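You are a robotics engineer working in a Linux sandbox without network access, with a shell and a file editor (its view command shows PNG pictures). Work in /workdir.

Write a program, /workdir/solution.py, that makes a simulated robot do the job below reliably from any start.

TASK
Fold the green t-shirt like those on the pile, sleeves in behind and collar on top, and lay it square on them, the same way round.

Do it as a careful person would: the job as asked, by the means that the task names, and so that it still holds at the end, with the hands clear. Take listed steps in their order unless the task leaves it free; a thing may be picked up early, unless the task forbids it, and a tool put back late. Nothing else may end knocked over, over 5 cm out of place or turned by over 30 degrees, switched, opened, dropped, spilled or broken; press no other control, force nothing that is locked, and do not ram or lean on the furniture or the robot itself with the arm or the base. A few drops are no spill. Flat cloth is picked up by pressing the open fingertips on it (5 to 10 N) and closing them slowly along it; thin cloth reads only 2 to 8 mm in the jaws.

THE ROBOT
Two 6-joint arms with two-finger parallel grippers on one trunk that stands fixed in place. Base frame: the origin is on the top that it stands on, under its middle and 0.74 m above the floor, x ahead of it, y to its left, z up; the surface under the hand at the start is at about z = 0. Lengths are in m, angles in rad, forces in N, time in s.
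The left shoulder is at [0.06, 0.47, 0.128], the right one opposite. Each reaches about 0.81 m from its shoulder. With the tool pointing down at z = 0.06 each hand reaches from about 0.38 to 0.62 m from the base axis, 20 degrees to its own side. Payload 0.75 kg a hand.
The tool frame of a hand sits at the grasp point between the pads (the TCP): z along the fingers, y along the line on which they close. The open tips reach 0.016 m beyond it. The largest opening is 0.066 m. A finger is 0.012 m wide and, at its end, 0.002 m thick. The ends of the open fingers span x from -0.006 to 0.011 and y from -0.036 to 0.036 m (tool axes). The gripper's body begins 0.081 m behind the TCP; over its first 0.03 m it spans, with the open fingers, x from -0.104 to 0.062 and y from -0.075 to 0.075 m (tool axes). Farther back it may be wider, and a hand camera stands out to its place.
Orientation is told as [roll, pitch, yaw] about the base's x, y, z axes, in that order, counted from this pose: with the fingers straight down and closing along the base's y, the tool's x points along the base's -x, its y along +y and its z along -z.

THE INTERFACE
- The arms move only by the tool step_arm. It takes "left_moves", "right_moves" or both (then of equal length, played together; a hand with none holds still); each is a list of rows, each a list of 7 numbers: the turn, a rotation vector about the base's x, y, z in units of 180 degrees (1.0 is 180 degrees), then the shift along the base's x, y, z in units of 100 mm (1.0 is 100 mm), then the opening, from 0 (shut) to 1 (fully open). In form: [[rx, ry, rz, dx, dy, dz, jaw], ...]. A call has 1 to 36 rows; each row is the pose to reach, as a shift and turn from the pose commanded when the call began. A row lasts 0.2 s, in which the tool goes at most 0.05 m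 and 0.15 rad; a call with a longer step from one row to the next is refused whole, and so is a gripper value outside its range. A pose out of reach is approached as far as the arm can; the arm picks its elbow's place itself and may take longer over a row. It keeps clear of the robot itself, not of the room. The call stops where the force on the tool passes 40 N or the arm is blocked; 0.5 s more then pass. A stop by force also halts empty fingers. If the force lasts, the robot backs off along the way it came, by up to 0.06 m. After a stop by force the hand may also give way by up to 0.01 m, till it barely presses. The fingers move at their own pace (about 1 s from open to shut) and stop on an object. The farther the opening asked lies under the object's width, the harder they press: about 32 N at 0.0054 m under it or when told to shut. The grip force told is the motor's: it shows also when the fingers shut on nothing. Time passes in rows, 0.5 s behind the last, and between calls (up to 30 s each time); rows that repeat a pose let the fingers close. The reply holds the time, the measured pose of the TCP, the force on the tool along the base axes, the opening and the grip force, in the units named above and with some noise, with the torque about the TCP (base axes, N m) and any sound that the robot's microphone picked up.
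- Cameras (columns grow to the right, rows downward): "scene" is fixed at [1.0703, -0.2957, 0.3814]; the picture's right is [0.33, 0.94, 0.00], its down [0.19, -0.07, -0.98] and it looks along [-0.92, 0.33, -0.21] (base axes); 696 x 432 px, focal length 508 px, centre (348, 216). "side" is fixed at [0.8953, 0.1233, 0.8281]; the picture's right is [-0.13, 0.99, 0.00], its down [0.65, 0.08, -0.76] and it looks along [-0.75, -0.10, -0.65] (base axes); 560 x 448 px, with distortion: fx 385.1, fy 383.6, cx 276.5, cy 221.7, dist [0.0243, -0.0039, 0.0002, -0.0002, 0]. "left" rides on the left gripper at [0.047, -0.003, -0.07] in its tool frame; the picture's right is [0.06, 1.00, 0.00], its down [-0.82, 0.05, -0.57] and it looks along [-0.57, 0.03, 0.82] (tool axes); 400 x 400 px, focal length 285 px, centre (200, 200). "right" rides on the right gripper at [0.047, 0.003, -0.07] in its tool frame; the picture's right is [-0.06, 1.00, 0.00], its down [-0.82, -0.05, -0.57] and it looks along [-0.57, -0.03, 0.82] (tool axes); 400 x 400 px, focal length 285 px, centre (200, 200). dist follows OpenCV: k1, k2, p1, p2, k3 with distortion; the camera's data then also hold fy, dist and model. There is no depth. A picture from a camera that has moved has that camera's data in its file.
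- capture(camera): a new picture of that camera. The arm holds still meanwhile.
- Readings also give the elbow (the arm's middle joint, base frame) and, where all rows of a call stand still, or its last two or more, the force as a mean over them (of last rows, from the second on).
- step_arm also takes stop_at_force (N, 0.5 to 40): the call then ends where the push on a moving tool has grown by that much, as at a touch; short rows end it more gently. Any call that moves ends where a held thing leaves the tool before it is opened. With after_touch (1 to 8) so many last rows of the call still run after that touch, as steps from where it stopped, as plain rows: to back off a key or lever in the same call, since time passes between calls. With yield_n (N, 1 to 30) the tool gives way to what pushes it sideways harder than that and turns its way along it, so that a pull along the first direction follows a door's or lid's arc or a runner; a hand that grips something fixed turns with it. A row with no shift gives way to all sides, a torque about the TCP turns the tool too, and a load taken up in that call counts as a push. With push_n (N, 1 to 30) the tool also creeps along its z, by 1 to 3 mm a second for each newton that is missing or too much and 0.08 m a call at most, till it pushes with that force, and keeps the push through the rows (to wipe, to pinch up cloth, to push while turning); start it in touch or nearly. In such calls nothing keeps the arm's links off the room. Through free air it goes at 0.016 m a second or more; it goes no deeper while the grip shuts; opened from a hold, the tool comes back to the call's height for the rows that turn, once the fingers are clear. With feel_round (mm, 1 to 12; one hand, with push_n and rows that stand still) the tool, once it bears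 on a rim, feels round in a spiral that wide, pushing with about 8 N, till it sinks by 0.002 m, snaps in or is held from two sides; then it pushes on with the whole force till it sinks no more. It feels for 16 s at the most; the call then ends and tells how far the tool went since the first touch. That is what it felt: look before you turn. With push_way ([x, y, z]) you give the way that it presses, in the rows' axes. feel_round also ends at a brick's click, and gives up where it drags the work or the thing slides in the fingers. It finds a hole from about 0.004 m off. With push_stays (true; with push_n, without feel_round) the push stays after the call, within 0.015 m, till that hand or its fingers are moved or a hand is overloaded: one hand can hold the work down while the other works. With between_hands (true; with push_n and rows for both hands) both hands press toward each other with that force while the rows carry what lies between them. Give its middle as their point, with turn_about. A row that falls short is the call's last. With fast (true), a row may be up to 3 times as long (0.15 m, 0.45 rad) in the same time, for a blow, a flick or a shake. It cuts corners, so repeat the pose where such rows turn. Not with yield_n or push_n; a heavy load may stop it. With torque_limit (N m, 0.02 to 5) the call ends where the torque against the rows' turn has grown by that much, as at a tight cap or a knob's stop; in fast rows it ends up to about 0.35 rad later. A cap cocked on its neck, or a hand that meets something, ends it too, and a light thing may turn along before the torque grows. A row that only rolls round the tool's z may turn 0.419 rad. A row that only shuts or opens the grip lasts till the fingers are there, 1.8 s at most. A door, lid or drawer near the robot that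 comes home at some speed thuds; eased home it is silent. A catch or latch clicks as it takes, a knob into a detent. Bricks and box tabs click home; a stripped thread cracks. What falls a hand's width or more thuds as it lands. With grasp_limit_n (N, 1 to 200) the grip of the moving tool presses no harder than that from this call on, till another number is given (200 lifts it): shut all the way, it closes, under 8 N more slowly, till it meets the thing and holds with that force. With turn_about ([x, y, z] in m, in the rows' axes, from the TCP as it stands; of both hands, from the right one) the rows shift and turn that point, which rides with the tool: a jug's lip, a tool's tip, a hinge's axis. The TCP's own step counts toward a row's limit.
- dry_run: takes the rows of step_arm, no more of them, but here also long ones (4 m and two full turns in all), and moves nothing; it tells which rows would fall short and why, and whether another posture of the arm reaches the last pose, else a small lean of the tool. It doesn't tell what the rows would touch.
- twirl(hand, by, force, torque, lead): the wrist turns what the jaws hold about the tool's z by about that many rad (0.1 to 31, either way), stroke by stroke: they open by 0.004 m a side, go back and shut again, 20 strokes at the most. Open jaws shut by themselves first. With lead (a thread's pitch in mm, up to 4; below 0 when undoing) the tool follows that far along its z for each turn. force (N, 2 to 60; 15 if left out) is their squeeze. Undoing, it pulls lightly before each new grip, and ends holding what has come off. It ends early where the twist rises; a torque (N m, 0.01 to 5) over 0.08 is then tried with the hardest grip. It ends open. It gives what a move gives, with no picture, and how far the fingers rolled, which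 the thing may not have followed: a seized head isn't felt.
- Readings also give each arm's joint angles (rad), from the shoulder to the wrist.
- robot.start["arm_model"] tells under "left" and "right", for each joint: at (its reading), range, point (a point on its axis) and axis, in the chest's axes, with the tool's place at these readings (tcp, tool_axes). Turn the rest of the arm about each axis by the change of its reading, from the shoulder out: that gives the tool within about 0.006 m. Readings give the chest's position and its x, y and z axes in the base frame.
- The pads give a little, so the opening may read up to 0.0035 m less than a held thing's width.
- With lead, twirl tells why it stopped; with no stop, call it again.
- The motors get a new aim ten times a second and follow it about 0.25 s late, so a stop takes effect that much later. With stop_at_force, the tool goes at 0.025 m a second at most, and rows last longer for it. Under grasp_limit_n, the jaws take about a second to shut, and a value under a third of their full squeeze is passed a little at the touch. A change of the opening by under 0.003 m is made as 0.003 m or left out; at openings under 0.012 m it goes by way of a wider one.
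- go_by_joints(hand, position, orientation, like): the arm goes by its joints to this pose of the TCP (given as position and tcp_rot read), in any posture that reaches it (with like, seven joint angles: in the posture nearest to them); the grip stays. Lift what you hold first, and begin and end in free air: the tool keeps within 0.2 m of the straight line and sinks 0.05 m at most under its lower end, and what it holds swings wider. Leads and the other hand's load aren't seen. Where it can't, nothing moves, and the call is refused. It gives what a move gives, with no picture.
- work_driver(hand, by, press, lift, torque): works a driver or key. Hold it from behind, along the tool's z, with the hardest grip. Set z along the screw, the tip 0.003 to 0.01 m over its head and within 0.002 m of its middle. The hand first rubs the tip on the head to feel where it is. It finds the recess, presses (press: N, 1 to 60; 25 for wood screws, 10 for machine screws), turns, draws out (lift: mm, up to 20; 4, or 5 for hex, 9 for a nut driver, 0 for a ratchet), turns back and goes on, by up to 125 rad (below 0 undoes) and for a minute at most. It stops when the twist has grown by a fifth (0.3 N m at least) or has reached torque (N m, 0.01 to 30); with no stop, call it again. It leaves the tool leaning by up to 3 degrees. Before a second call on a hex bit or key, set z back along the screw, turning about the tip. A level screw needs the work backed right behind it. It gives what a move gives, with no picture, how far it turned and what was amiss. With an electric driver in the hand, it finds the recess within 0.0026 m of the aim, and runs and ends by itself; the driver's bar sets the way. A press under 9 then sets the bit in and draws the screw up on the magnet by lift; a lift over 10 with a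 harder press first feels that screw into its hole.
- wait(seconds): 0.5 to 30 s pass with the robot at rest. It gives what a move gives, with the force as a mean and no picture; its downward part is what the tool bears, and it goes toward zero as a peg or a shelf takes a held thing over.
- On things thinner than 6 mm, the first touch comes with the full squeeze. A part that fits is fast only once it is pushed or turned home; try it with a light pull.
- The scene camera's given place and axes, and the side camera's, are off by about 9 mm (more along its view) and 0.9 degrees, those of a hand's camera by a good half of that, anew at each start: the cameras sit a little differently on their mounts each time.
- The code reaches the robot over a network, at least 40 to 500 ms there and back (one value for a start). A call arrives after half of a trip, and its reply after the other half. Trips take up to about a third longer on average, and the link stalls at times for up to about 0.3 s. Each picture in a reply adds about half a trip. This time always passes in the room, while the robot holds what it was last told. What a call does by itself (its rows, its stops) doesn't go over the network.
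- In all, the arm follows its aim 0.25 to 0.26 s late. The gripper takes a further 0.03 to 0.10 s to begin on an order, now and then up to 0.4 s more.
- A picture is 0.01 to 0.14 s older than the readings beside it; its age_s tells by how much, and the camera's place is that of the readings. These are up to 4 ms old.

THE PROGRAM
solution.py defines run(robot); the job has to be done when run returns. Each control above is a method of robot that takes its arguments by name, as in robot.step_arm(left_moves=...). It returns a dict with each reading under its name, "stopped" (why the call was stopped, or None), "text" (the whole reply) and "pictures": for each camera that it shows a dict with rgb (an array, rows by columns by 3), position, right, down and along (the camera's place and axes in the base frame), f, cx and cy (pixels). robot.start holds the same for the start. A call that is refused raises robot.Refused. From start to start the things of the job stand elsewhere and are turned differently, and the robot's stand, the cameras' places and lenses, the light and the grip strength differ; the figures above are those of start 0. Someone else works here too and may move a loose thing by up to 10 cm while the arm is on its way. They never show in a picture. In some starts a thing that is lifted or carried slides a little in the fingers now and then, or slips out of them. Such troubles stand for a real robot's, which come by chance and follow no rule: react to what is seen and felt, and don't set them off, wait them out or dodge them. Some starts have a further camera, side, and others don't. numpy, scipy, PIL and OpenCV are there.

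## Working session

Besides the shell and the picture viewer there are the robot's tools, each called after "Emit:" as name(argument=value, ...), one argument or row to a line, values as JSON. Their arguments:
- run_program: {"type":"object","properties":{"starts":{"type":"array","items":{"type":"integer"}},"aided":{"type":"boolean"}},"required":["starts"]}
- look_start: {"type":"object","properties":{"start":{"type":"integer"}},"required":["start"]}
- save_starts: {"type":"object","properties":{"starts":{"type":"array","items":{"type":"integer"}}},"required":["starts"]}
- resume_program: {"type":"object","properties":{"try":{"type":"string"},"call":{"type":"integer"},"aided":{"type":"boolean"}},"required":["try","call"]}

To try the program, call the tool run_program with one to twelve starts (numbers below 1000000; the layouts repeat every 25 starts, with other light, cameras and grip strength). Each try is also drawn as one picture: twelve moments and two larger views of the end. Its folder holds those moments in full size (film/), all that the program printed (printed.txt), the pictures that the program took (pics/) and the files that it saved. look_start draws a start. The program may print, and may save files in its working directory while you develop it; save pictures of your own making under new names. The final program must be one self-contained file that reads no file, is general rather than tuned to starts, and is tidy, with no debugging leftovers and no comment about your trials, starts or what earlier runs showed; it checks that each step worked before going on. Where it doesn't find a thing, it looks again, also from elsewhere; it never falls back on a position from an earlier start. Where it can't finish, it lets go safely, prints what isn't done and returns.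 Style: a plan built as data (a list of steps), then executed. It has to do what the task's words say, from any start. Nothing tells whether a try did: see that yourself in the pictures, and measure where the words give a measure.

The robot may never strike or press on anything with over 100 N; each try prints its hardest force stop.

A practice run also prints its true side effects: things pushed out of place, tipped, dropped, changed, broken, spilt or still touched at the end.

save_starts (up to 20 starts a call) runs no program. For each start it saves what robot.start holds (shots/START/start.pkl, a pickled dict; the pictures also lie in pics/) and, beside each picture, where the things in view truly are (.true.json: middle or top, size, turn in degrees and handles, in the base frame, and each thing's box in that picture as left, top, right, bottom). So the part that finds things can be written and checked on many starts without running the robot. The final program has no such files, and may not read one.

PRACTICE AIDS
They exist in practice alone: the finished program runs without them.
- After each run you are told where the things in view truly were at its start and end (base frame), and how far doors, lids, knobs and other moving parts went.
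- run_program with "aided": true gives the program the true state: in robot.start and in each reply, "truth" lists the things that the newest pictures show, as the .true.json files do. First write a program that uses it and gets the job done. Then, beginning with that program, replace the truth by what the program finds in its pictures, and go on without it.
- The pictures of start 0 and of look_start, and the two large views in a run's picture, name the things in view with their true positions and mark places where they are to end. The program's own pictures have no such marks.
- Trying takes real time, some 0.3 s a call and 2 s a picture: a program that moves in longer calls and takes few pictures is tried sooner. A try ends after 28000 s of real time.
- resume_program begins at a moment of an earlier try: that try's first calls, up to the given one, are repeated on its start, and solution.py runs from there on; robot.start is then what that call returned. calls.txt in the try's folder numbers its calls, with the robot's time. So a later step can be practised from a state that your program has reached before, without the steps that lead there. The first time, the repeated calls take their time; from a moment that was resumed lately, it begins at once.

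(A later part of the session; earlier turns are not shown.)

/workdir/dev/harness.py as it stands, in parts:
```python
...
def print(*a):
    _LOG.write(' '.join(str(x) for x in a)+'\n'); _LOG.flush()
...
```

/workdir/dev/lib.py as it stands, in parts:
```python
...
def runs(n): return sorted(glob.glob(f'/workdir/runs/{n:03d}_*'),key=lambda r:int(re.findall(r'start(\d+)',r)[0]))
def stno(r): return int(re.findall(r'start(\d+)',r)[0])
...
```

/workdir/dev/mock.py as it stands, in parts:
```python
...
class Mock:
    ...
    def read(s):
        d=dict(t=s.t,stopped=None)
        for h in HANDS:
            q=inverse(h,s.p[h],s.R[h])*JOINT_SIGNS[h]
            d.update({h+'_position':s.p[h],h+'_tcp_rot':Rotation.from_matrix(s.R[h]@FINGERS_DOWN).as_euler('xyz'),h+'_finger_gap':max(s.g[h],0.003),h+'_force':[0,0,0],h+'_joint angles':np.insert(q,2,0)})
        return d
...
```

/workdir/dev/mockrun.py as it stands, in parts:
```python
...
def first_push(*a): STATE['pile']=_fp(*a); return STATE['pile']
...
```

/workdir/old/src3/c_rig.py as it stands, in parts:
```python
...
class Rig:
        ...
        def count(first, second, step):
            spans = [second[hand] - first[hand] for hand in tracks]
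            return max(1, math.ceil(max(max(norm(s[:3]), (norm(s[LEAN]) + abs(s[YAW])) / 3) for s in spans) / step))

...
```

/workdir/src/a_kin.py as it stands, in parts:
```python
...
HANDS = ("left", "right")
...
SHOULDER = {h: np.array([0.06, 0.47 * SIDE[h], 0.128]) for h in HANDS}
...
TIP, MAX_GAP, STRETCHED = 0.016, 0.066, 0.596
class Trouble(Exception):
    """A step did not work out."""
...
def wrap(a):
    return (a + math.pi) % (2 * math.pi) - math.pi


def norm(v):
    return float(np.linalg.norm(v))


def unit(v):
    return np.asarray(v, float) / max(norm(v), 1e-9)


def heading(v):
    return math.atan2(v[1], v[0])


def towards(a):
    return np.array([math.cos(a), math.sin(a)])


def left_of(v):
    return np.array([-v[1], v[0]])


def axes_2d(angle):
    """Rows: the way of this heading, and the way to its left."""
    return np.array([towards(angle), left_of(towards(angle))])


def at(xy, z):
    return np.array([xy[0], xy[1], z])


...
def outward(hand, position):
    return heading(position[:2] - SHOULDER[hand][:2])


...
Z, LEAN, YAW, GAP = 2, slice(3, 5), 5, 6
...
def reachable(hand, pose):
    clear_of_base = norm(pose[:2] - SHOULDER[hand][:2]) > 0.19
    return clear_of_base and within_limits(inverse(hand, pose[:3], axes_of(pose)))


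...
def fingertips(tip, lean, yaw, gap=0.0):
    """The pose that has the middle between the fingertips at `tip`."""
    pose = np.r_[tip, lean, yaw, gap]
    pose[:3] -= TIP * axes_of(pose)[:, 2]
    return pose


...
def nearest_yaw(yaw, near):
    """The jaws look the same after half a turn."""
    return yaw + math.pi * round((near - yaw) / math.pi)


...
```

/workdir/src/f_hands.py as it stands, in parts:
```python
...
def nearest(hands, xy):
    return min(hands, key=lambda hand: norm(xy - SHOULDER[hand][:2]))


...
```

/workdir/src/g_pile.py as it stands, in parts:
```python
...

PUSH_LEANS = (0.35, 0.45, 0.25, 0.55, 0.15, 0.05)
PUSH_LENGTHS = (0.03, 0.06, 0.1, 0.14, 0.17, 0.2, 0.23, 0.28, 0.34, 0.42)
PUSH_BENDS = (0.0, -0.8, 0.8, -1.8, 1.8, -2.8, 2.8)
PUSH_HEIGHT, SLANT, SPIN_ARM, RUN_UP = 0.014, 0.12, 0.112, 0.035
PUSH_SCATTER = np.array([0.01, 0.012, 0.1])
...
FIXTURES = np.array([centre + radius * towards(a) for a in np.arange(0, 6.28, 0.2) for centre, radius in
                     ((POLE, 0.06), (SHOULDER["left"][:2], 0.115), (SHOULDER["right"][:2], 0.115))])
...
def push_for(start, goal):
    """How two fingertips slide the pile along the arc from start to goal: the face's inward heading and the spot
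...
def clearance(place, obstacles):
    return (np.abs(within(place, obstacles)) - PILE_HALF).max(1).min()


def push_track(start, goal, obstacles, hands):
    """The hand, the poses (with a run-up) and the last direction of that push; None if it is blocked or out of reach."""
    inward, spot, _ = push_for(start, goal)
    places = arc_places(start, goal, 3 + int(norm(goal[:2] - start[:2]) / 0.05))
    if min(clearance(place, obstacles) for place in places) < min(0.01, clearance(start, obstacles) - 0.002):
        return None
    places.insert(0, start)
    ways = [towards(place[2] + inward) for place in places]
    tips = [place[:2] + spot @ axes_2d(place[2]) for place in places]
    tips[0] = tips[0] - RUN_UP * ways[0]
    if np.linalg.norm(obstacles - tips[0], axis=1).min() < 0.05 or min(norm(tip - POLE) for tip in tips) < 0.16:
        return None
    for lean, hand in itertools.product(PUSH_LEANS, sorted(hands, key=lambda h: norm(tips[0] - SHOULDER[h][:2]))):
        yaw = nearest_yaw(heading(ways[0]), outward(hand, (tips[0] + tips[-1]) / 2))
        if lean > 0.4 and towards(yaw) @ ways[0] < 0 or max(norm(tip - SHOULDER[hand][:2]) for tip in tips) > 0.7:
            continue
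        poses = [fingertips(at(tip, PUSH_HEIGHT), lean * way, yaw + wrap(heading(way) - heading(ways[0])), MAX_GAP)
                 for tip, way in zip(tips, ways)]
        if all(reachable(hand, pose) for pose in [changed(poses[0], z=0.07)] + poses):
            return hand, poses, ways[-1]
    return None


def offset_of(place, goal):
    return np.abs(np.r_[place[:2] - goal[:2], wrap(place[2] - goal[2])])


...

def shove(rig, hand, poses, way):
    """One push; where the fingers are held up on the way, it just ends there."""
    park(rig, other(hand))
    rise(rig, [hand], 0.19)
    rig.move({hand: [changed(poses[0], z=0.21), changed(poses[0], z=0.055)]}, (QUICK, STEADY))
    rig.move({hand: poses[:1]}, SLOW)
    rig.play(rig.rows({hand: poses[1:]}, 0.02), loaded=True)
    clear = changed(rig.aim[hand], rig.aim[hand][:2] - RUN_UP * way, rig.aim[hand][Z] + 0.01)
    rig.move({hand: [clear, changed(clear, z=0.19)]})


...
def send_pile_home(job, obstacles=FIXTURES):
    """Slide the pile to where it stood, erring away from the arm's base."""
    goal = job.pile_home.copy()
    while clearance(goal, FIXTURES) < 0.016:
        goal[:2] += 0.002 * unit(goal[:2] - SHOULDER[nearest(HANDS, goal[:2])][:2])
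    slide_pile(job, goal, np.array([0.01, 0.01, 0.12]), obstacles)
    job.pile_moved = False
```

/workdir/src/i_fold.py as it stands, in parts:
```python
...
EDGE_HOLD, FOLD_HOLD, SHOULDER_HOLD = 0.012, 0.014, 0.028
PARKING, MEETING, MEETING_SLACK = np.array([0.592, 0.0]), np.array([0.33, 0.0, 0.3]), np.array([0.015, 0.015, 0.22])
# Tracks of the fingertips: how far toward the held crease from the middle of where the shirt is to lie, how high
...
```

```bash
cd /workdir && cat > dev/t32.py <<'E'
exec(open('/workdir/dev/lib.py').read())
r=int(sys.argv[1])
parked=np.vstack([FIXTURES,PARKING + np.array(list(itertools.product((-0.115, -0.05, 0.02, 0.09), np.linspace(-0.14, 0.14, 15))))])
def nums(s): return np.array([float(x) for x in s.split()])
for d in runs(r):
    L=open(d+'/log.txt').read().split('\n'); seen=None; push=None; stop=False; home0=None; mode=''; both=False
    for l in L:
        if l.startswith('>> fetch'): mode='fetch'
        if l.startswith('>> stack') or l.startswith('not done'): mode='back'
        if l.startswith('setback'): both=True
        if 'passed its limit' in l: stop=True
        if l.startswith('PUSH'): push=l
        if l.startswith('SEEN'):
            p=nums(re.findall(r'\[(.*?)\]',l)[0])
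            if home0 is None: home0=p
            if push and not stop:
                side=-np.sign(home0[1])
                try:
                    if mode=='fetch': n=first_push(seen,MEETING+(0,0,math.pi*(side<0)),MEETING_SLACK,parked,HANDS if both else [nearest(HANDS,home0[:2])])
                    else:
                        goal=home0.copy()
                        while clearance(goal, FIXTURES) < 0.016: goal[:2] += 0.002 * unit(goal[:2] - SHOULDER[nearest(HANDS,goal[:2])][:2])
                        n=first_push(seen,goal,np.array([0.01,0.01,0.12]),FIXTURES,HANDS)
                    inward,spot,_=push_for(seen,n); end=nums(re.findall(r'\[(.*?)\]',push)[1])
                    if norm(n[:2]+spot@axes_2d(n[2])-end)<0.015:
                        print(stno(d),push[:22],'len %.2f spin %.2f off %.3f'%(norm(n[:2]-seen[:2]),wrap(n[2]-seen[2]),spot@left_of(towards(inward))),'err along,lat',(axes_2d(n[2]+inward)@(p[:2]-n[:2])*1000).round(),'ang %.2f'%wrap(p[2]-n[2]))
                except Trouble: pass
            seen=p; push=None; stop=False
E
time python dev/t32.py 26
```

```text
100 PUSH left lean 0.35 [0 len 0.27 spin -0.03 off 0.008 err along,lat [-6. 18.] ang 0.06
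100 PUSH left lean 0.15 [  len 0.36 spin -0.04 off 0.001 err along,lat [ 5. -9.] ang -0.05
102 PUSH right lean 0.35 [ len 0.14 spin -0.11 off 0.010 err along,lat [ 3. -5.] ang 0.07
102 PUSH right lean 0.34 [ len 0.09 spin 0.21 off -0.020 err along,lat [-0.  1.] ang 0.03
102 PUSH left lean 0.35 [0 len 0.23 spin 0.00 off -0.000 err along,lat [-7.  1.] ang -0.05
102 PUSH right lean 0.35 [ len 0.16 spin -0.01 off 0.012 err along,lat [-8. 14.] ang -0.03
103 PUSH left lean 0.32 [0 len 0.23 spin -0.41 off 0.023 err along,lat [-1. -3.] ang 0.09
103 PUSH left lean 0.34 [0 len 0.12 spin 0.24 off -0.031 err along,lat [-4. -3.] ang 0.06
103 PUSH left lean 0.34 [0 len 0.27 spin -0.13 off 0.015 err along,lat [ 2. 12.] ang -0.05
104 PUSH left lean 0.05 [0 len 0.14 spin 0.00 off 0.000 err along,lat [ 3. -1.] ang 0.00
104 PUSH left lean 0.34 [0 len 0.18 spin -0.19 off 0.018 err along,lat [-3.  5.] ang 0.05
104 PUSH right lean 0.36 [ len 0.23 spin -0.64 off 0.035 err along,lat [-14.  -6.] ang -0.04
104 PUSH left lean 0.34 [0 len 0.25 spin 0.26 off -0.002 err along,lat [-5.  2.] ang 0.03
106 PUSH left lean 0.05 [0 len 0.03 spin 0.05 off -0.023 err along,lat [8. 8.] ang 0.10
106 PUSH left lean 0.05 [0 len 0.06 spin -0.11 off 0.023 err along,lat [13.  9.] ang 0.08
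107 PUSH right lean 0.35 [ len 0.44 spin 0.06 off 0.002 err along,lat [-8. -9.] ang -0.01
107 PUSH left lean 0.54 [0 len 0.23 spin -0.18 off 0.010 err along,lat [-11.  -4.] ang -0.04
107 PUSH right lean 0.35 [ len 0.22 spin 0.10 off -0.005 err along,lat [1. 4.] ang -0.02
109 PUSH left lean 0.05 [0 len 0.03 spin 0.05 off -0.023 err along,lat [9. 9.] ang 0.09
109 PUSH left lean 0.05 [0 len 0.10 spin -0.18 off 0.023 err along,lat [14.  9.] ang 0.08
109 PUSH left lean 0.30 [0 len 0.20 spin 0.56 off -0.035 err along,lat [-25.   1.] ang -0.04
109 PUSH left lean 0.35 [0 len 0.06 spin -0.05 off 0.010 err along,lat [14.  2.] ang 0.04
109 PUSH left lean 0.05 [0 len 0.10 spin -0.18 off 0.023 err along,lat [11.  7.] ang 0.09
109 PUSH left lean 0.35 [0 len 0.06 spin -0.17 off 0.035 err along,lat [-3. -6.] ang -0.04
109 PUSH left lean 0.05 [0 len 0.03 spin 0.02 off -0.010 err along,lat [10.  3.] ang 0.05
109 PUSH left lean 0.04 [0 len 0.17 spin -0.48 off 0.035 err along,lat [12.  3.] ang 0.05
109 PUSH left lean 0.35 [0 len 0.03 spin 0.02 off -0.010 err along,lat [8. 0.] ang 0.04
109 PUSH left lean 0.23 [0 len 0.26 spin 0.86 off -0.040 err along,lat [-1. 15.] ang 0.09
109 PUSH right lean 0.36 [ len 0.23 spin -0.64 off 0.035 err along,lat [ -5. -15.] ang -0.06
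109 PUSH left lean 0.34 [0 len 0.26 spin -0.28 off 0.024 err along,lat [ 9. 12.] ang 0.00
111 PUSH left lean 0.34 [0 len 0.23 spin 0.18 off -0.010 err along,lat [2. 8.] ang 0.09
111 PUSH left lean 0.05 [0 len 0.14 spin 0.00 off 0.000 err along,lat [5. 4.] ang 0.06
111 PUSH right lean 0.35 [ len 0.03 spin 0.00 off 0.000 err along,lat [-6. -3.] ang -0.03
111 PUSH left lean 0.35 [0 len 0.10 spin -0.17 off 0.032 err along,lat [-2.  9.] ang 0.04
111 PUSH right lean 0.54 [ len 0.17 spin -0.14 off 0.010 err along,lat [-2. -6.] ang -0.09
111 PUSH left lean 0.35 [0 len 0.27 spin 0.12 off -0.006 err along,lat [ 1. -2.] ang -0.04
113 PUSH right lean 0.05 [ len 0.10 spin -0.18 off 0.023 err along,lat [13.  5.] ang 0.09
113 PUSH right lean 0.28 [ len 0.36 spin -0.63 off 0.020 err along,lat [ -0. -17.] ang 0.01
113 PUSH left lean 0.50 [0 len 0.23 spin 0.41 off -0.023 err along,lat [-1.  8.] ang -0.05
113 PUSH right lean 0.32 [ len 0.23 spin 0.37 off -0.021 err along,lat [14.  4.] ang -0.03
114 PUSH right lean 0.35 [ len 0.28 spin 0.14 off 0.004 err along,lat [-3.  4.] ang 0.04
114 PUSH left lean 0.44 [0 len 0.23 spin -0.18 off 0.010 err along,lat [-21.  -2.] ang -0.02
114 PUSH right lean 0.35 [ len 0.16 spin 0.05 off 0.005 err along,lat [2. 6.] ang -0.03
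114 PUSH right lean 0.34 [ len 0.08 spin 0.17 off -0.029 err along,lat [-10.  -0.] ang 0.00
114 PUSH left lean 0.42 [0 len 0.20 spin -0.36 off 0.023 err along,lat [-22.   5.] ang -0.04
114 PUSH right lean 0.35 [ len 0.19 spin -0.04 off 0.014 err along,lat [ 3. 18.] ang 0.10
114 PUSH right lean 0.35 [ len 0.03 spin 0.00 off 0.000 err along,lat [11. -9.] ang -0.02
114 PUSH right lean 0.35 [ len 0.06 spin 0.10 off -0.021 err along,lat [9. 7.] ang -0.04
115 PUSH right lean 0.05 [ len 0.06 spin -0.17 off 0.035 err along,lat [9. 5.] ang 0.06
115 PUSH right lean 0.33 [ len 0.42 spin -0.34 off 0.010 err along,lat [ -4. -13.] ang 0.05
115 PUSH right lean 0.35 [ len 0.04 spin 0.05 off -0.003 err along,lat [-7.  7.] ang 0.00
115 PUSH right lean 0.15 [ len 0.37 spin 0.18 off 0.004 err along,lat [ 6. 33.] ang 0.10
118 PUSH right lean 0.34 [ len 0.14 spin 0.17 off -0.010 err along,lat [-8. -3.] ang 0.02
118 PUSH left lean 0.42 [0 len 0.20 spin -0.36 off 0.023 err along,lat [-14.  -9.] ang -0.04
118 PUSH right lean 0.35 [ len 0.23 spin 0.14 off -0.005 err along,lat [ 1. 10.] ang 0.00
real	9m6.491s
user	9m6.335s
sys	0m0.160s
```

```bash
cd /workdir && cp -r src tmp/src_026 && python - <<'E'
import re
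s=open('src/g_pile.py').read()
s=s.replace('''PUSH_LEANS = (0.35, 0.45, 0.25, 0.55, 0.15, 0.05)
''','''# The fingers taper, so that their edge is plumb at the first of these leans. They rise a little as they push:
# sinking, they would wedge the pile against the table.
PUSH_LEANS, PUSH_HEIGHTS = (0.28, 0.36, 0.2, 0.44, 0.12, 0.52, 0.04, -0.04), (0.005, 0.009, 0.014)
''')
s=s.replace('PUSH_HEIGHT, SLANT, SPIN_ARM, RUN_UP = 0.014, 0.12, 0.112, 0.035','SLANT, SPIN_ARM, RUN_UP = 0.12, 0.112, 0.035')
old=s[s.index('    for lean, hand in itertools.product(PUSH_LEANS'):s.index('def offset_of')]
new='''    heights = np.r_[PUSH_HEIGHTS[0], np.linspace(*PUSH_HEIGHTS[1:], len(tips) - 1)]
    for hand in sorted(hands, key=lambda h: norm(tips[0] - SHOULDER[h][:2])):
        half_turns = nearest_yaw(heading(ways[0]), outward(hand, (tips[0] + tips[-1]) / 2)) - heading(ways[0])
        yaws = np.unwrap([heading(way) for way in ways]) + half_turns
        poses = [push_pose(hand, *stop) for stop in zip(tips, heights, ways, yaws)]
        if all(pose is not None for pose in poses):
            return hand, poses, ways[-1]
    return None


'''
s=s.replace(old,new)
s=s.replace('''def push_track(''','''def push_pose(hand, xy, z, way, yaw):
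    """Open fingers that lean that way with their front edge at xy, if the hand gets there with its body clear."""
    if norm(xy - SHOULDER[hand][:2]) < 0.7:
        for lean in PUSH_LEANS:
            pose = fingertips(at(xy + 0.04 * (lean - PUSH_LEANS[0]) * way, z), lean * way, yaw, MAX_GAP)
            if (lean < 0.4 or towards(yaw) @ way > 0) and reachable(hand, pose):
                return pose
    return None


def push_track(''')
old=s[s.index('def offset_of'):s.index('def shove')]
new='''def offset_of(places, goal):
    offsets = places - goal
    offsets[..., 2] = wrap(offsets[..., 2])
    return np.abs(offsets)


def first_push(start, goal, slack, obstacles, hands):
    """Where the first push leads on the cheapest route found to within `slack` of the goal."""
    ends = [goal + 0.95 * slack * corner for corner in itertools.product((0, -1, 1), repeat=3)]
    steps = [np.r_[length * towards((face * math.pi + bend * length) / 2), bend * length]
             for face, length, bend in itertools.product(range(4), PUSH_LENGTHS, PUSH_BENDS)]
    steps = np.array([np.r_[step, push[-1]] for step in steps if (push := push_for(np.zeros(3), step))])
    queue, visited, order = [(0.0, 0, 0.0, [start])], set(), itertools.count(1)
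    while queue and len(visited) < 2500:
        _, _, cost, route = heapq.heappop(queue)
        place = route[-1]
        cell, arrived = tuple(np.round(place / (0.02, 0.02, 0.12))), np.all(offset_of(place, goal) < slack)
        if cell in visited and not arrived or len(route) > 1 and not push_track(*route[-2:], obstacles, hands):
            continue
        if arrived:
            return route[1]
        visited.add(cell)
        stops = np.c_[steps[:, :2] @ axes_2d(place[2]), steps[:, 2:]] + np.r_[place, cost]
        stops = np.vstack([stops] + [np.r_[end, cost + push[-1]] for end in ends if (push := push_for(place, end))])
        left = offset_of(stops[:, :3], goal)
        guesses = stops[:, 3] + 2.5 * np.hypot(*left[:, :2].T) + 0.4 * left[:, 2] + 0.3 * np.any(left > slack, axis=1)
        for guess, stop in zip(guesses, stops):
            heapq.heappush(queue, (guess, next(order), stop[3], route + [stop[:3]]))
    raise Trouble("found no way to slide the pile")


'''
s=s.replace(old,new)
s=s.replace('clearance(goal, FIXTURES) < 0.016','clearance(goal, FIXTURES) < 0.013').replace('np.array([0.01, 0.01, 0.12]), obstacles)','np.array([0.006, 0.006, 0.12]), obstacles)')
open('src/g_pile.py','w').write(s)
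s=open('src/i_fold.py').read()
s=s.replace('PARKING, MEETING, MEETING_SLACK = np.array([0.592, 0.0]), np.array([0.33, 0.0, 0.3]), np.array([0.015, 0.015, 0.22])',
'PARKING = np.array([0.592, 0.0])\nMEETING, MEETING_SLACK = np.array([0.335, 0.015, 0.4]), np.array([0.018, 0.03, 0.35])')
open('src/i_fold.py','w').write(s)
E
python --version
cat > dev/t33.py <<'E'
exec(open('/workdir/dev/lib.py').read())
import time,multiprocessing as mp
parked=np.vstack([FIXTURES,PARKING + np.array(list(itertools.product((-0.115, -0.05, 0.02, 0.09), np.linspace(-0.14, 0.14, 15))))])
LAY={'A':(0.307,0.483,181),'A2':(0.407,0.483,181),'B':(0.293,-0.383,1),'B2':(0.343,-0.433,1),'C':(0.559,0.407,136),'D':(0.549,-0.417,46)}
def route(p,goal,slack,obs,hands,rng,out):
    for k in range(12):
        if np.all(offset_of(p,goal)<slack+PUSH_SCATTER): return p,k
        t=time.process_time()
        try: n=first_push(p,goal,slack,obs,hands)
        except Trouble as e: out.append(f'     DEAD {p} {time.process_time()-t:.1f}s'); return p,99
        h,poses,way=push_track(p,n,obs,hands); inward,spot,_=push_for(p,n)
        out.append(f'     {p} {h} leans {np.array([norm(q[LEAN]) for q in (poses[0],poses[1],poses[-1])])} face {round(inward/1.57)} -> {n} {time.process_time()-t:.1f}s')
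        e=rng.normal(size=3)*(0.008,0.009,0.055)*NOISE; p=n+np.r_[e[:2]@axes_2d(n[2]+inward),e[2]]
    return p,50
def one(a):
    name,seed=a; rng=np.random.default_rng(seed); x,y,d=LAY[name]; h=np.array([x,y,math.radians(d)])+rng.normal(size=3)*(0.005,0.005,0.025)*NOISE; out=[]
    p,k=route(h,np.r_[MEETING[:2],nearest_yaw(MEETING[2],h[2])],MEETING_SLACK,parked,[nearest(HANDS,h[:2])],rng,out); out.append('   back')
    goal=h.copy()
    while clearance(goal, FIXTURES) < 0.013: goal[:2] += 0.002 * unit(goal[:2] - SHOULDER[nearest(HANDS,goal[:2])][:2])
    q,m=route(p,goal,np.array([0.006,0.006,0.12]),FIXTURES,HANDS,rng,out) if k<50 else (p,0)
    return name,k,m,norm(q[:2]-h[:2]),out
N=int(sys.argv[1]); NOISE=float(N>1); names=sys.argv[2:] or list(LAY)
with mp.Pool(2) as P:
    R=P.map(one,[(n,s) for n in names for s in range(N)],1)
for n in names:
    r=[x for x in R if x[0]==n]; print(n,'fetch',[x[1] for x in r],'back',[x[2] for x in r],'err',np.round([x[3] for x in r],3))
    for x in r:
        if N==1 or x[1]>4 or x[2]>4: print('\n'.join(x[4])); print('   --')
E
export OMP_NUM_THREADS=1 OPENBLAS_NUM_THREADS=1; time timeout 300 python dev/t33.py 1
```

```text
Python 3.13.15
A fetch [1] back [2] err [0.]
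     [0.307 0.483 3.159] left leans [0.28 0.28 0.28] face 1 -> [0.335 0.015 3.209] 0.0s
   back
     [0.335 0.015 3.209] right leans [0.28 0.28 0.52] face 3 -> [0.319 0.244 3.209] 0.1s
     [0.319 0.244 3.209] left leans [0.28 0.28 0.28] face 3 -> [0.307 0.483 3.159] 0.0s
   --
A2 fetch [3] back [2] err [0.]
     [0.407 0.483 3.159] left leans [0.28 0.28 0.28] face 1 -> [0.458 0.259 3.573] 0.1s
     [0.458 0.259 3.573] left leans [0.12 0.28 0.28] face 0 -> [0.304 0.188 3.573] 0.0s
     [0.304 0.188 3.573] left leans [0.28 0.28 0.28] face 1 -> [0.335 0.015 3.209] 0.0s
   back
     [0.335 0.015 3.209] right leans [0.28 0.28 0.52] face 3 -> [0.367 0.243 2.795] 0.2s
     [0.367 0.243 2.795] left leans [0.28 0.28 0.28] face 3 -> [0.407 0.483 3.159] 0.0s
   --
B fetch [1] back [2] err [0.018]
     [ 0.293 -0.383  0.017] right leans [0.28 0.28 0.28] face 1 -> [0.318 0.015 0.068] 0.0s
   back
     [0.318 0.015 0.068] left leans [0.28 0.28 0.28] face 3 -> [ 0.331 -0.185  0.068] 0.1s
     [ 0.331 -0.185  0.068] right leans [0.28 0.28 0.28] face 3 -> [ 0.308 -0.374 -0.097] 0.0s
   --
B2 fetch [1] back [2] err [0.]
     [ 0.343 -0.433  0.017] right leans [0.28 0.28 0.28] face 1 -> [0.335 0.015 0.068] 0.0s
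   back
     [0.335 0.015 0.068] left leans [0.28 0.28 0.36] face 3 -> [ 0.351 -0.214  0.068] 0.1s
     [ 0.351 -0.214  0.068] right leans [0.28 0.28 0.28] face 3 -> [ 0.343 -0.433  0.017] 0.0s
   --
C fetch [4] back [2] err [0.]
     [0.559 0.407 2.374] left leans [0.04 0.12 0.28] face 1 -> [0.518 0.363 2.422] 0.3s
     [0.518 0.363 2.422] left leans [0.2  0.28 0.28] face 1 -> [0.42  0.263 2.31 ] 0.0s
     [0.42  0.263 2.31 ] left leans [0.28 0.28 0.28] face 1 -> [0.325 0.122 2.786] 0.0s
     [0.325 0.122 2.786] left leans [0.28 0.28 0.28] face 1 -> [ 0.318 -0.013  3.209] 0.0s
   back
     [ 0.318 -0.013  3.209] right leans [0.28 0.28 0.44] face 3 -> [0.376 0.209 2.565] 0.0s
     [0.376 0.209 2.565] left leans [0.28 0.28 0.28] face 3 -> [0.559 0.407 2.374] 0.0s
   --
D fetch [2] back [2] err [0.]
     [ 0.549 -0.417  0.803] right leans [0.04 0.12 0.28] face 1 -> [ 0.405 -0.278  0.803] 0.0s
     [ 0.405 -0.278  0.803] right leans [0.28 0.28 0.28] face 1 -> [ 0.318 -0.013  0.068] 0.0s
   back
     [ 0.318 -0.013  0.068] left leans [0.28 0.28 0.52] face 3 -> [ 0.38  -0.235  0.482] 0.1s
     [ 0.38  -0.235  0.482] right leans [0.28 0.28 0.28] face 3 -> [ 0.549 -0.417  0.803] 0.0s
   --
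real	0m1.140s
user	0m1.464s
sys	0m0.099s
```

```bash
cd /workdir && export OMP_NUM_THREADS=1 OPENBLAS_NUM_THREADS=1; time timeout 500 python dev/t33.py 24 | cut -c1-220 | head -150
```

```text
real	8m20.023s
user	0m0.283s
sys	0m0.044s
```

```bash
cd /workdir && pkill -f t33.py; export OMP_NUM_THREADS=1 OPENBLAS_NUM_THREADS=1; python - <<'E'
s=open('dev/t33.py').read()
s=s.replace("def route(","import signal\ndef _al(*a): raise Trouble('slow')\ndef route(")
s=s.replace("        try: n=first_push(p,goal,slack,obs,hands)\n","        signal.signal(signal.SIGALRM,_al); signal.alarm(3)\n        try: n=first_push(p,goal,slack,obs,hands); signal.alarm(0)\n")
s=s.replace("except Trouble as e: out.append(f'     DEAD","except Trouble as e: signal.alarm(0); out.append(f'     DEAD {e}")
open('dev/t33.py','w').write(s)
E
time timeout 100 python dev/t33.py 16 | cut -c1-220 | head -150
```

```text
A fetch [1, 1, 1, 1, 1, 1, 1, 1, 1, 1, 1, 1, 1, 1, 1, 1] back [2, 2, 2, 3, 2, 2, 2, 2, 3, 4, 2, 2, 2, 2, 6, 2] err [0.012 0.002 0.01  0.006 0.003 0.013 0.005 0.007 0.01  0.006 0.013 0.02  0.008 0.006 0.003 0.017]
     [0.31  0.478 3.12 ] left leans [0.28 0.28 0.28] face 1 -> [0.335 0.015 3.209] 0.0s
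   back
     [0.33  0.038 3.278] right leans [0.28 0.28 0.44] face 3 -> [0.319 0.238 3.118] 0.1s
     [0.314 0.238 3.174] left leans [0.28 0.28 0.28] face 3 -> [0.31  0.478 3.12 ] 0.0s
     [0.286 0.472 3.071] left leans [0.28 0.28 0.28] face 3 -> [0.293 0.571 3.071] 0.0s
     [0.269 0.576 3.065] left leans [0.28 0.28 0.28] face 3 -> [0.272 0.636 3.113] 0.1s
     [0.277 0.637 3.132] left leans [0.44 0.28 0.28] face 2 -> [0.307 0.636 3.108] 0.0s
     [0.29  0.631 3.201] left leans [0.28 0.28 0.28] face 1 -> [0.31  0.478 3.12 ] 0.0s
   --
A2 fetch [3, 3, 3, 3, 3, 3, 3, 3, 3, 3, 3, 3, 3, 3, 3, 4] back [2, 2, 2, 2, 4, 2, 2, 2, 2, 5, 2, 2, 2, 3, 3, 3] err [0.008 0.005 0.005 0.005 0.006 0.015 0.015 0.013 0.005 0.004 0.009 0.008 0.016 0.014 0.018 0.013]
     [0.403 0.484 3.118] left leans [0.28 0.28 0.28] face 1 -> [0.445 0.258 3.532] 0.1s
     [0.456 0.257 3.507] left leans [0.12 0.28 0.28] face 0 -> [0.298 0.196 3.507] 0.0s
     [0.295 0.193 3.485] left leans [0.28 0.28 0.28] face 1 -> [0.335 0.015 3.209] 0.0s
   back
     [0.316 0.021 3.287] right leans [0.28 0.28 0.44] face 3 -> [0.331 0.25  2.873] 0.0s
     [0.309 0.256 2.918] left leans [0.28 0.28 0.28] face 3 -> [0.356 0.387 2.666] 0.0s
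     [0.363 0.387 2.743] left leans [0.28 0.28 0.28] face 3 -> [0.397 0.484 3.004] 0.0s
     [0.383 0.482 2.982] left leans [0.28 0.28 0.28] face 3 -> [0.389 0.542 3.09 ] 0.0s
     [0.403 0.543 3.219] left leans [0.28 0.28 0.28] face 1 -> [0.403 0.484 3.118] 0.0s
   --
B fetch [1, 1, 2, 1, 2, 1, 1, 1, 1, 1, 1, 1, 99, 2, 1, 5] back [2, 2, 2, 3, 5, 2, 5, 3, 2, 4, 3, 4, 0, 3, 4, 5] err [0.021 0.006 0.015 0.012 0.011 0.022 0.015 0.003 0.034 0.024 0.031 0.008 0.398 0.005 0.017 0.009]
     [ 0.29  -0.384  0.059] right leans [0.28 0.28 0.28] face 1 -> [ 0.316 -0.045 -0.213] 0.0s
     [ 0.331 -0.043 -0.213] right leans [0.28 0.28 0.28] face 1 -> [0.335 0.043 0.068] 0.0s
   back
     [ 0.334  0.038 -0.021] left leans [0.28 0.28 0.28] face 3 -> [ 0.329 -0.192 -0.021] 0.0s
     [ 0.331 -0.193  0.066] right leans [0.28 0.28 0.28] face 3 -> [ 0.354 -0.362  0.202] 0.0s
     [ 0.359 -0.364  0.12 ] right leans [0.28 0.28 0.28] face 2 -> [ 0.299 -0.375  0.059] 0.0s
     [ 0.28  -0.359  0.12 ] right leans [0.28 0.28 0.28] face 1 -> [ 0.275 -0.329  0.204] 0.0s
     [ 0.284 -0.33   0.168] right leans [0.28 0.28 0.28] face 3 -> [ 0.293 -0.38   0.173] 0.0s
   --
     [ 0.298 -0.374 -0.046] right leans [0.28 0.28 0.28] face 1 -> [0.335 0.015 0.068] 0.0s
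   back
     [0.326 0.013 0.142] left leans [0.28 0.28 0.44] face 3 -> [ 0.337 -0.216 -0.042] 0.0s
     [ 0.351 -0.222 -0.026] right leans [0.28 0.28 0.28] face 3 -> [ 0.347 -0.362 -0.026] 0.0s
     [ 0.349 -0.367 -0.085] right leans [0.28 0.28 0.28] face 0 -> [ 0.378 -0.37  -0.139] 0.0s
     [ 0.372 -0.366 -0.171] right leans [0.28 0.28 0.28] face 0 -> [ 0.402 -0.37  -0.117] 0.0s
     [ 0.413 -0.36  -0.018] right leans [0.28 0.28 0.28] face 2 -> [ 0.313 -0.365 -0.046] 0.0s
   --
     [ 0.293 -0.378  0.036] right leans [0.28 0.28 0.28] face 1 -> [0.318 0.015 0.068] 0.0s
     DEAD slow [0.303 0.02  0.001] 3.0s
   back
   --
     [ 0.286 -0.388  0.027] right leans [0.28 0.28 0.28] face 1 -> [ 0.231 -0.052  0.299] 0.0s
     [ 0.227 -0.058  0.344] right leans [0.28 0.28 0.28] face 0 -> [ 0.255 -0.046  0.428] 0.0s
     [ 0.241 -0.043  0.395] right leans [0.28 0.28 0.28] face 0 -> [ 0.295 -0.017  0.503] 0.0s
     [ 0.306 -0.003  0.473] right leans [0.28 0.28 0.28] face 1 -> [0.293 0.024 0.419] 0.0s
     [0.291 0.025 0.437] right leans [0.28 0.28 0.28] face 0 -> [0.318 0.038 0.437] 0.0s
   back
     [0.326 0.047 0.529] left leans [0.28 0.28 0.28] face 3 -> [ 0.375 -0.147 -0.031] 0.0s
     [ 0.374 -0.152 -0.115] right leans [0.12 0.28 0.28] face 3 -> [ 0.347 -0.381 -0.115] 0.0s
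     [ 0.351 -0.369 -0.077] right leans [0.28 0.28 0.28] face 1 -> [ 0.352 -0.339  0.007] 0.0s
     [ 0.357 -0.327  0.011] right leans [0.28 0.28 0.28] face 2 -> [ 0.297 -0.328  0.011] 0.0s
     [ 0.304 -0.324 -0.114] right leans [0.28 0.28 0.28] face 3 -> [ 0.301 -0.382  0.027] 0.0s
   --
B2 fetch [1, 1, 1, 1, 1, 1, 1, 1, 1, 1, 1, 1, 1, 1, 1, 1] back [2, 2, 2, 3, 2, 2, 2, 2, 4, 4, 2, 2, 2, 2, 4, 2] err [0.012 0.002 0.018 0.006 0.008 0.013 0.005 0.007 0.007 0.006 0.008 0.02  0.01  0.006 0.008 0.018]
C fetch [4, 6, 99, 99, 3, 2, 99, 4, 99, 5, 2, 3, 3, 99, 7, 2] back [2, 4, 0, 0, 99, 8, 0, 4, 0, 3, 2, 2, 2, 0, 4, 2] err [0.01  0.017 0.043 0.    0.025 0.015 0.068 0.002 0.432 0.005 0.003 0.008 0.016 0.    0.001 0.003]
     [0.561 0.411 2.382] left leans [0.04 0.12 0.28] face 1 -> [0.52  0.367 2.43 ] 0.3s
     [0.533 0.369 2.454] left leans [0.04 0.28 0.28] face 1 -> [0.432 0.273 2.202] 0.1s
     [0.438 0.271 2.223] left leans [0.28 0.28 0.28] face 1 -> [0.415 0.252 2.307] 0.1s
     [0.414 0.25  2.337] left leans [0.28 0.28 0.28] face 1 -> [0.322 0.107 2.813] 0.0s
     [0.323 0.113 2.786] left leans [0.2  0.28 0.28] face 3 -> [0.332 0.142 2.87 ] 0.0s
     [0.333 0.146 2.854] left leans [0.28 0.28 0.28] face 1 -> [0.318 0.015 3.209] 0.0s
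   back
     [0.315 0.021 3.21 ] right leans [0.28 0.28 0.36] face 3 -> [0.357 0.217 2.65 ] 0.0s
     [0.346 0.22  2.705] left leans [0.28 0.28 0.28] face 3 -> [0.492 0.459 2.481] 0.0s
     [0.492 0.432 2.471] left leans [0.28 0.28 0.28] face 2 -> [0.538 0.393 2.423] 0.0s
     [0.537 0.397 2.435] left leans [0.28 0.28 0.28] face 3 -> [0.555 0.417 2.382] 0.0s
   --
     [0.56  0.404 2.363] left leans [0.04 0.12 0.28] face 1 -> [0.519 0.361 2.411] 0.3s
     DEAD slow [0.544 0.364 2.474] 3.0s
   back
   --
     DEAD slow [0.569 0.394 2.384] 3.0s
   back
   --
     [0.556 0.406 2.415] left leans [0.04 0.12 0.28] face 1 -> [0.516 0.361 2.415] 0.3s
     [0.501 0.367 2.415] left leans [0.28 0.28 0.28] face 1 -> [0.388 0.24  2.415] 0.0s
     [0.393 0.243 2.327] left leans [0.28 0.28 0.28] face 1 -> [ 0.318 -0.013  3.209] 0.0s
   back
     [ 0.32  -0.015  3.296] right leans [0.28 0.28 0.36] face 3 -> [0.359 0.211 2.652] 0.0s
     [0.356 0.216 2.57 ] left leans [0.28 0.28 0.28] face 3 -> [0.556 0.406 2.301] 0.0s
     DEAD slow [0.581 0.405 2.362] 3.0s
   --
     [0.555 0.4   2.367] left leans [0.04 0.12 0.28] face 1 -> [0.394 0.236 2.367] 0.1s
     [0.399 0.226 2.373] left leans [0.28 0.28 0.28] face 1 -> [ 0.318 -0.013  3.209] 0.0s
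   back
     [ 0.311 -0.01   3.25 ] right leans [0.28 0.28 0.36] face 3 -> [0.359 0.215 2.606] 0.0s
     [0.364 0.228 2.538] left leans [0.28 0.28 0.28] face 3 -> [0.549 0.406 2.367] 0.0s
     [0.534 0.411 2.379] left leans [0.28 0.28 0.28] face 2 -> [0.549 0.395 2.367] 0.0s
     [0.539 0.404 2.303] left leans [0.12 0.28 0.28] face 1 -> [0.517 0.383 2.357] 0.0s
     [0.518 0.39  2.318] left leans [0.28 0.28 0.28] face 2 -> [0.538 0.368 2.342] 0.0s
     [0.541 0.365 2.31 ] left leans [0.12 0.28 0.28] face 1 -> [0.519 0.344 2.364] 0.0s
     [0.522 0.336 2.273] left leans [0.28 0.28 0.28] face 1 -> [0.5   0.316 2.357] 0.0s
     [0.495 0.323 2.348] left leans [0.28 0.28 0.28] face 3 -> [0.555 0.395 2.367] 0.0s
   --
     [0.564 0.416 2.31 ] left leans [0.04 0.2  0.28] face 1 -> [0.543 0.395 2.394] 0.1s
     [0.55  0.389 2.468] left leans [0.04 0.2  0.28] face 1 -> [0.531 0.366 2.444] 1.0s
     DEAD slow [0.538 0.353 2.46 ] 3.0s
   back
   --
     [0.55 0.4  2.34] left leans [0.04 0.12 0.28] face 1 -> [0.385 0.24  2.34 ] 0.0s
     [0.373 0.257 2.329] left leans [0.28 0.28 0.28] face 1 -> [0.271 0.085 2.889] 0.0s
     [0.281 0.09  2.942] left leans [0.28 0.28 0.28] face 2 -> [0.34 0.08 2.99] 0.0s
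     [0.352 0.085 2.987] left leans [0.28 0.28 0.28] face 1 -> [0.352 0.015 3.209] 0.0s
     DEAD slow [0.366 0.009 3.173] 3.0s
   back
   --
     [0.555 0.408 2.332] left leans [0.04 0.12 0.28] face 1 -> [0.485 0.336 2.412] 0.1s
     [0.49  0.326 2.387] left leans [0.28 0.28 0.28] face 1 -> [0.445 0.285 2.219] 0.1s
     [0.444 0.282 2.198] left leans [0.28 0.28 0.28] face 1 -> [0.333 0.152 2.674] 0.0s
     [0.32  0.167 2.751] left leans [0.28 0.28 0.28] face 2 -> [0.348 0.156 2.775] 0.0s
     [0.356 0.177 2.821] left leans [0.28 0.28 0.28] face 1 -> [0.335 0.015 3.209] 0.0s
   back
     [0.329 0.012 3.286] right leans [0.28 0.28 0.52] face 3 -> [0.37  0.239 2.642] 0.0s
     [0.356 0.242 2.62 ] left leans [0.28 0.28 0.28] face 3 -> [0.417 0.321 2.34 ] 0.0s
     [0.428 0.312 2.469] left leans [0.28 0.28 0.28] face 3 -> [0.549 0.408 2.218] 0.0s
   --
     DEAD slow [0.568 0.392 2.398] 3.0s
   back
   --
     [0.562 0.402 2.334] left leans [0.04 0.2  0.28] face 1 -> [0.542 0.38  2.418] 0.5s
     [0.555 0.4   2.487] left leans [0.04 0.12 0.28] face 1 -> [0.517 0.353 2.439] 1.5s
     [0.52  0.35  2.495] left leans [0.28 0.28 0.28] face 3 -> [0.539 0.374 2.441] 1.1s
     [0.516 0.384 2.393] left leans [0.28 0.28 0.28] face 1 -> [0.38  0.237 2.393] 0.0s
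     [0.396 0.218 2.387] left leans [0.28 0.28 0.28] face 1 -> [0.312 0.07  2.863] 0.1s
     [0.308 0.071 2.881] left leans [0.04 0.2  0.28] face 3 -> [0.315 0.1   2.935] 0.0s
     [0.317 0.082 3.028] left leans [0.28 0.28 0.28] face 1 -> [0.318 0.015 3.209] 0.0s
   back
     [0.316 0.013 3.23 ] right leans [0.28 0.28 0.52] face 3 -> [0.369 0.237 2.586] 0.0s
     [0.37  0.24  2.617] left leans [0.28 0.28 0.28] face 3 -> [0.557 0.408 2.22 ] 0.0s
     [0.543 0.404 2.183] left leans [0.04 0.2  0.28] face 1 -> [0.496 0.367 2.291] 0.0s
     [0.491 0.363 2.236] left leans [0.28 0.28 0.28] face 3 -> [0.557 0.408 2.334] 0.0s
   --
D fetch [2, 3, 3, 4, 3, 3, 99, 3, 2, 2, 2, 2, 99, 3, 2, 3] back [2, 2, 3, 2, 4, 3, 0, 2, 5, 2, 2, 2, 0, 2, 6, 2] err [0.019 0.005 0.    0.012 0.006 0.008 0.485 0.013 0.015 0.023 0.003 0.006 0.511 0.005 0.01  0.012]
     [ 0.554 -0.408  0.739] right leans [0.04 0.12 0.28] face 1 -> [ 0.46  -0.305  0.739] 0.3s
     [ 0.454 -0.312  0.813] right leans [0.28 0.28 0.28] face 1 -> [ 0.289 -0.014  0.201] 0.0s
     DEAD slow [ 0.275 -0.012  0.217] 3.0s
   back
   --
     [ 0.54  -0.424  0.769] right leans [0.04 0.28 0.28] face 1 -> [ 0.396 -0.244  0.585] 0.0s
     [ 0.415 -0.235  0.574] right leans [0.28 0.28 0.28] face 1 -> [ 0.335 -0.013  0.068] 0.0s
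   back
     [ 0.327 -0.022  0.12 ] left leans [0.28 0.28 0.52] face 3 -> [ 0.405 -0.206  0.68 ] 0.1s
     [ 0.418 -0.21   0.677] right leans [0.28 0.28 0.28] face 3 -> [ 0.546 -0.418  0.655] 0.0s
     [ 0.561 -0.415  0.619] right leans [0.04 0.12 0.28] face 1 -> [ 0.473 -0.306  0.731] 0.4s
     [ 0.47  -0.302  0.81 ] right leans [0.04 0.12 0.28] face 2 -> [ 0.45  -0.324  0.81 ] 0.0s
     [ 0.452 -0.317  0.83 ] right leans [0.28 0.28 0.28] face 3 -> [ 0.54  -0.424  0.769] 0.0s
   --
     [ 0.549 -0.412  0.821] right leans [0.04 0.2  0.28] face 1 -> [ 0.367 -0.199  0.597] 0.0s
real	0m27.391s
user	0m51.654s
sys	0m0.118s
```

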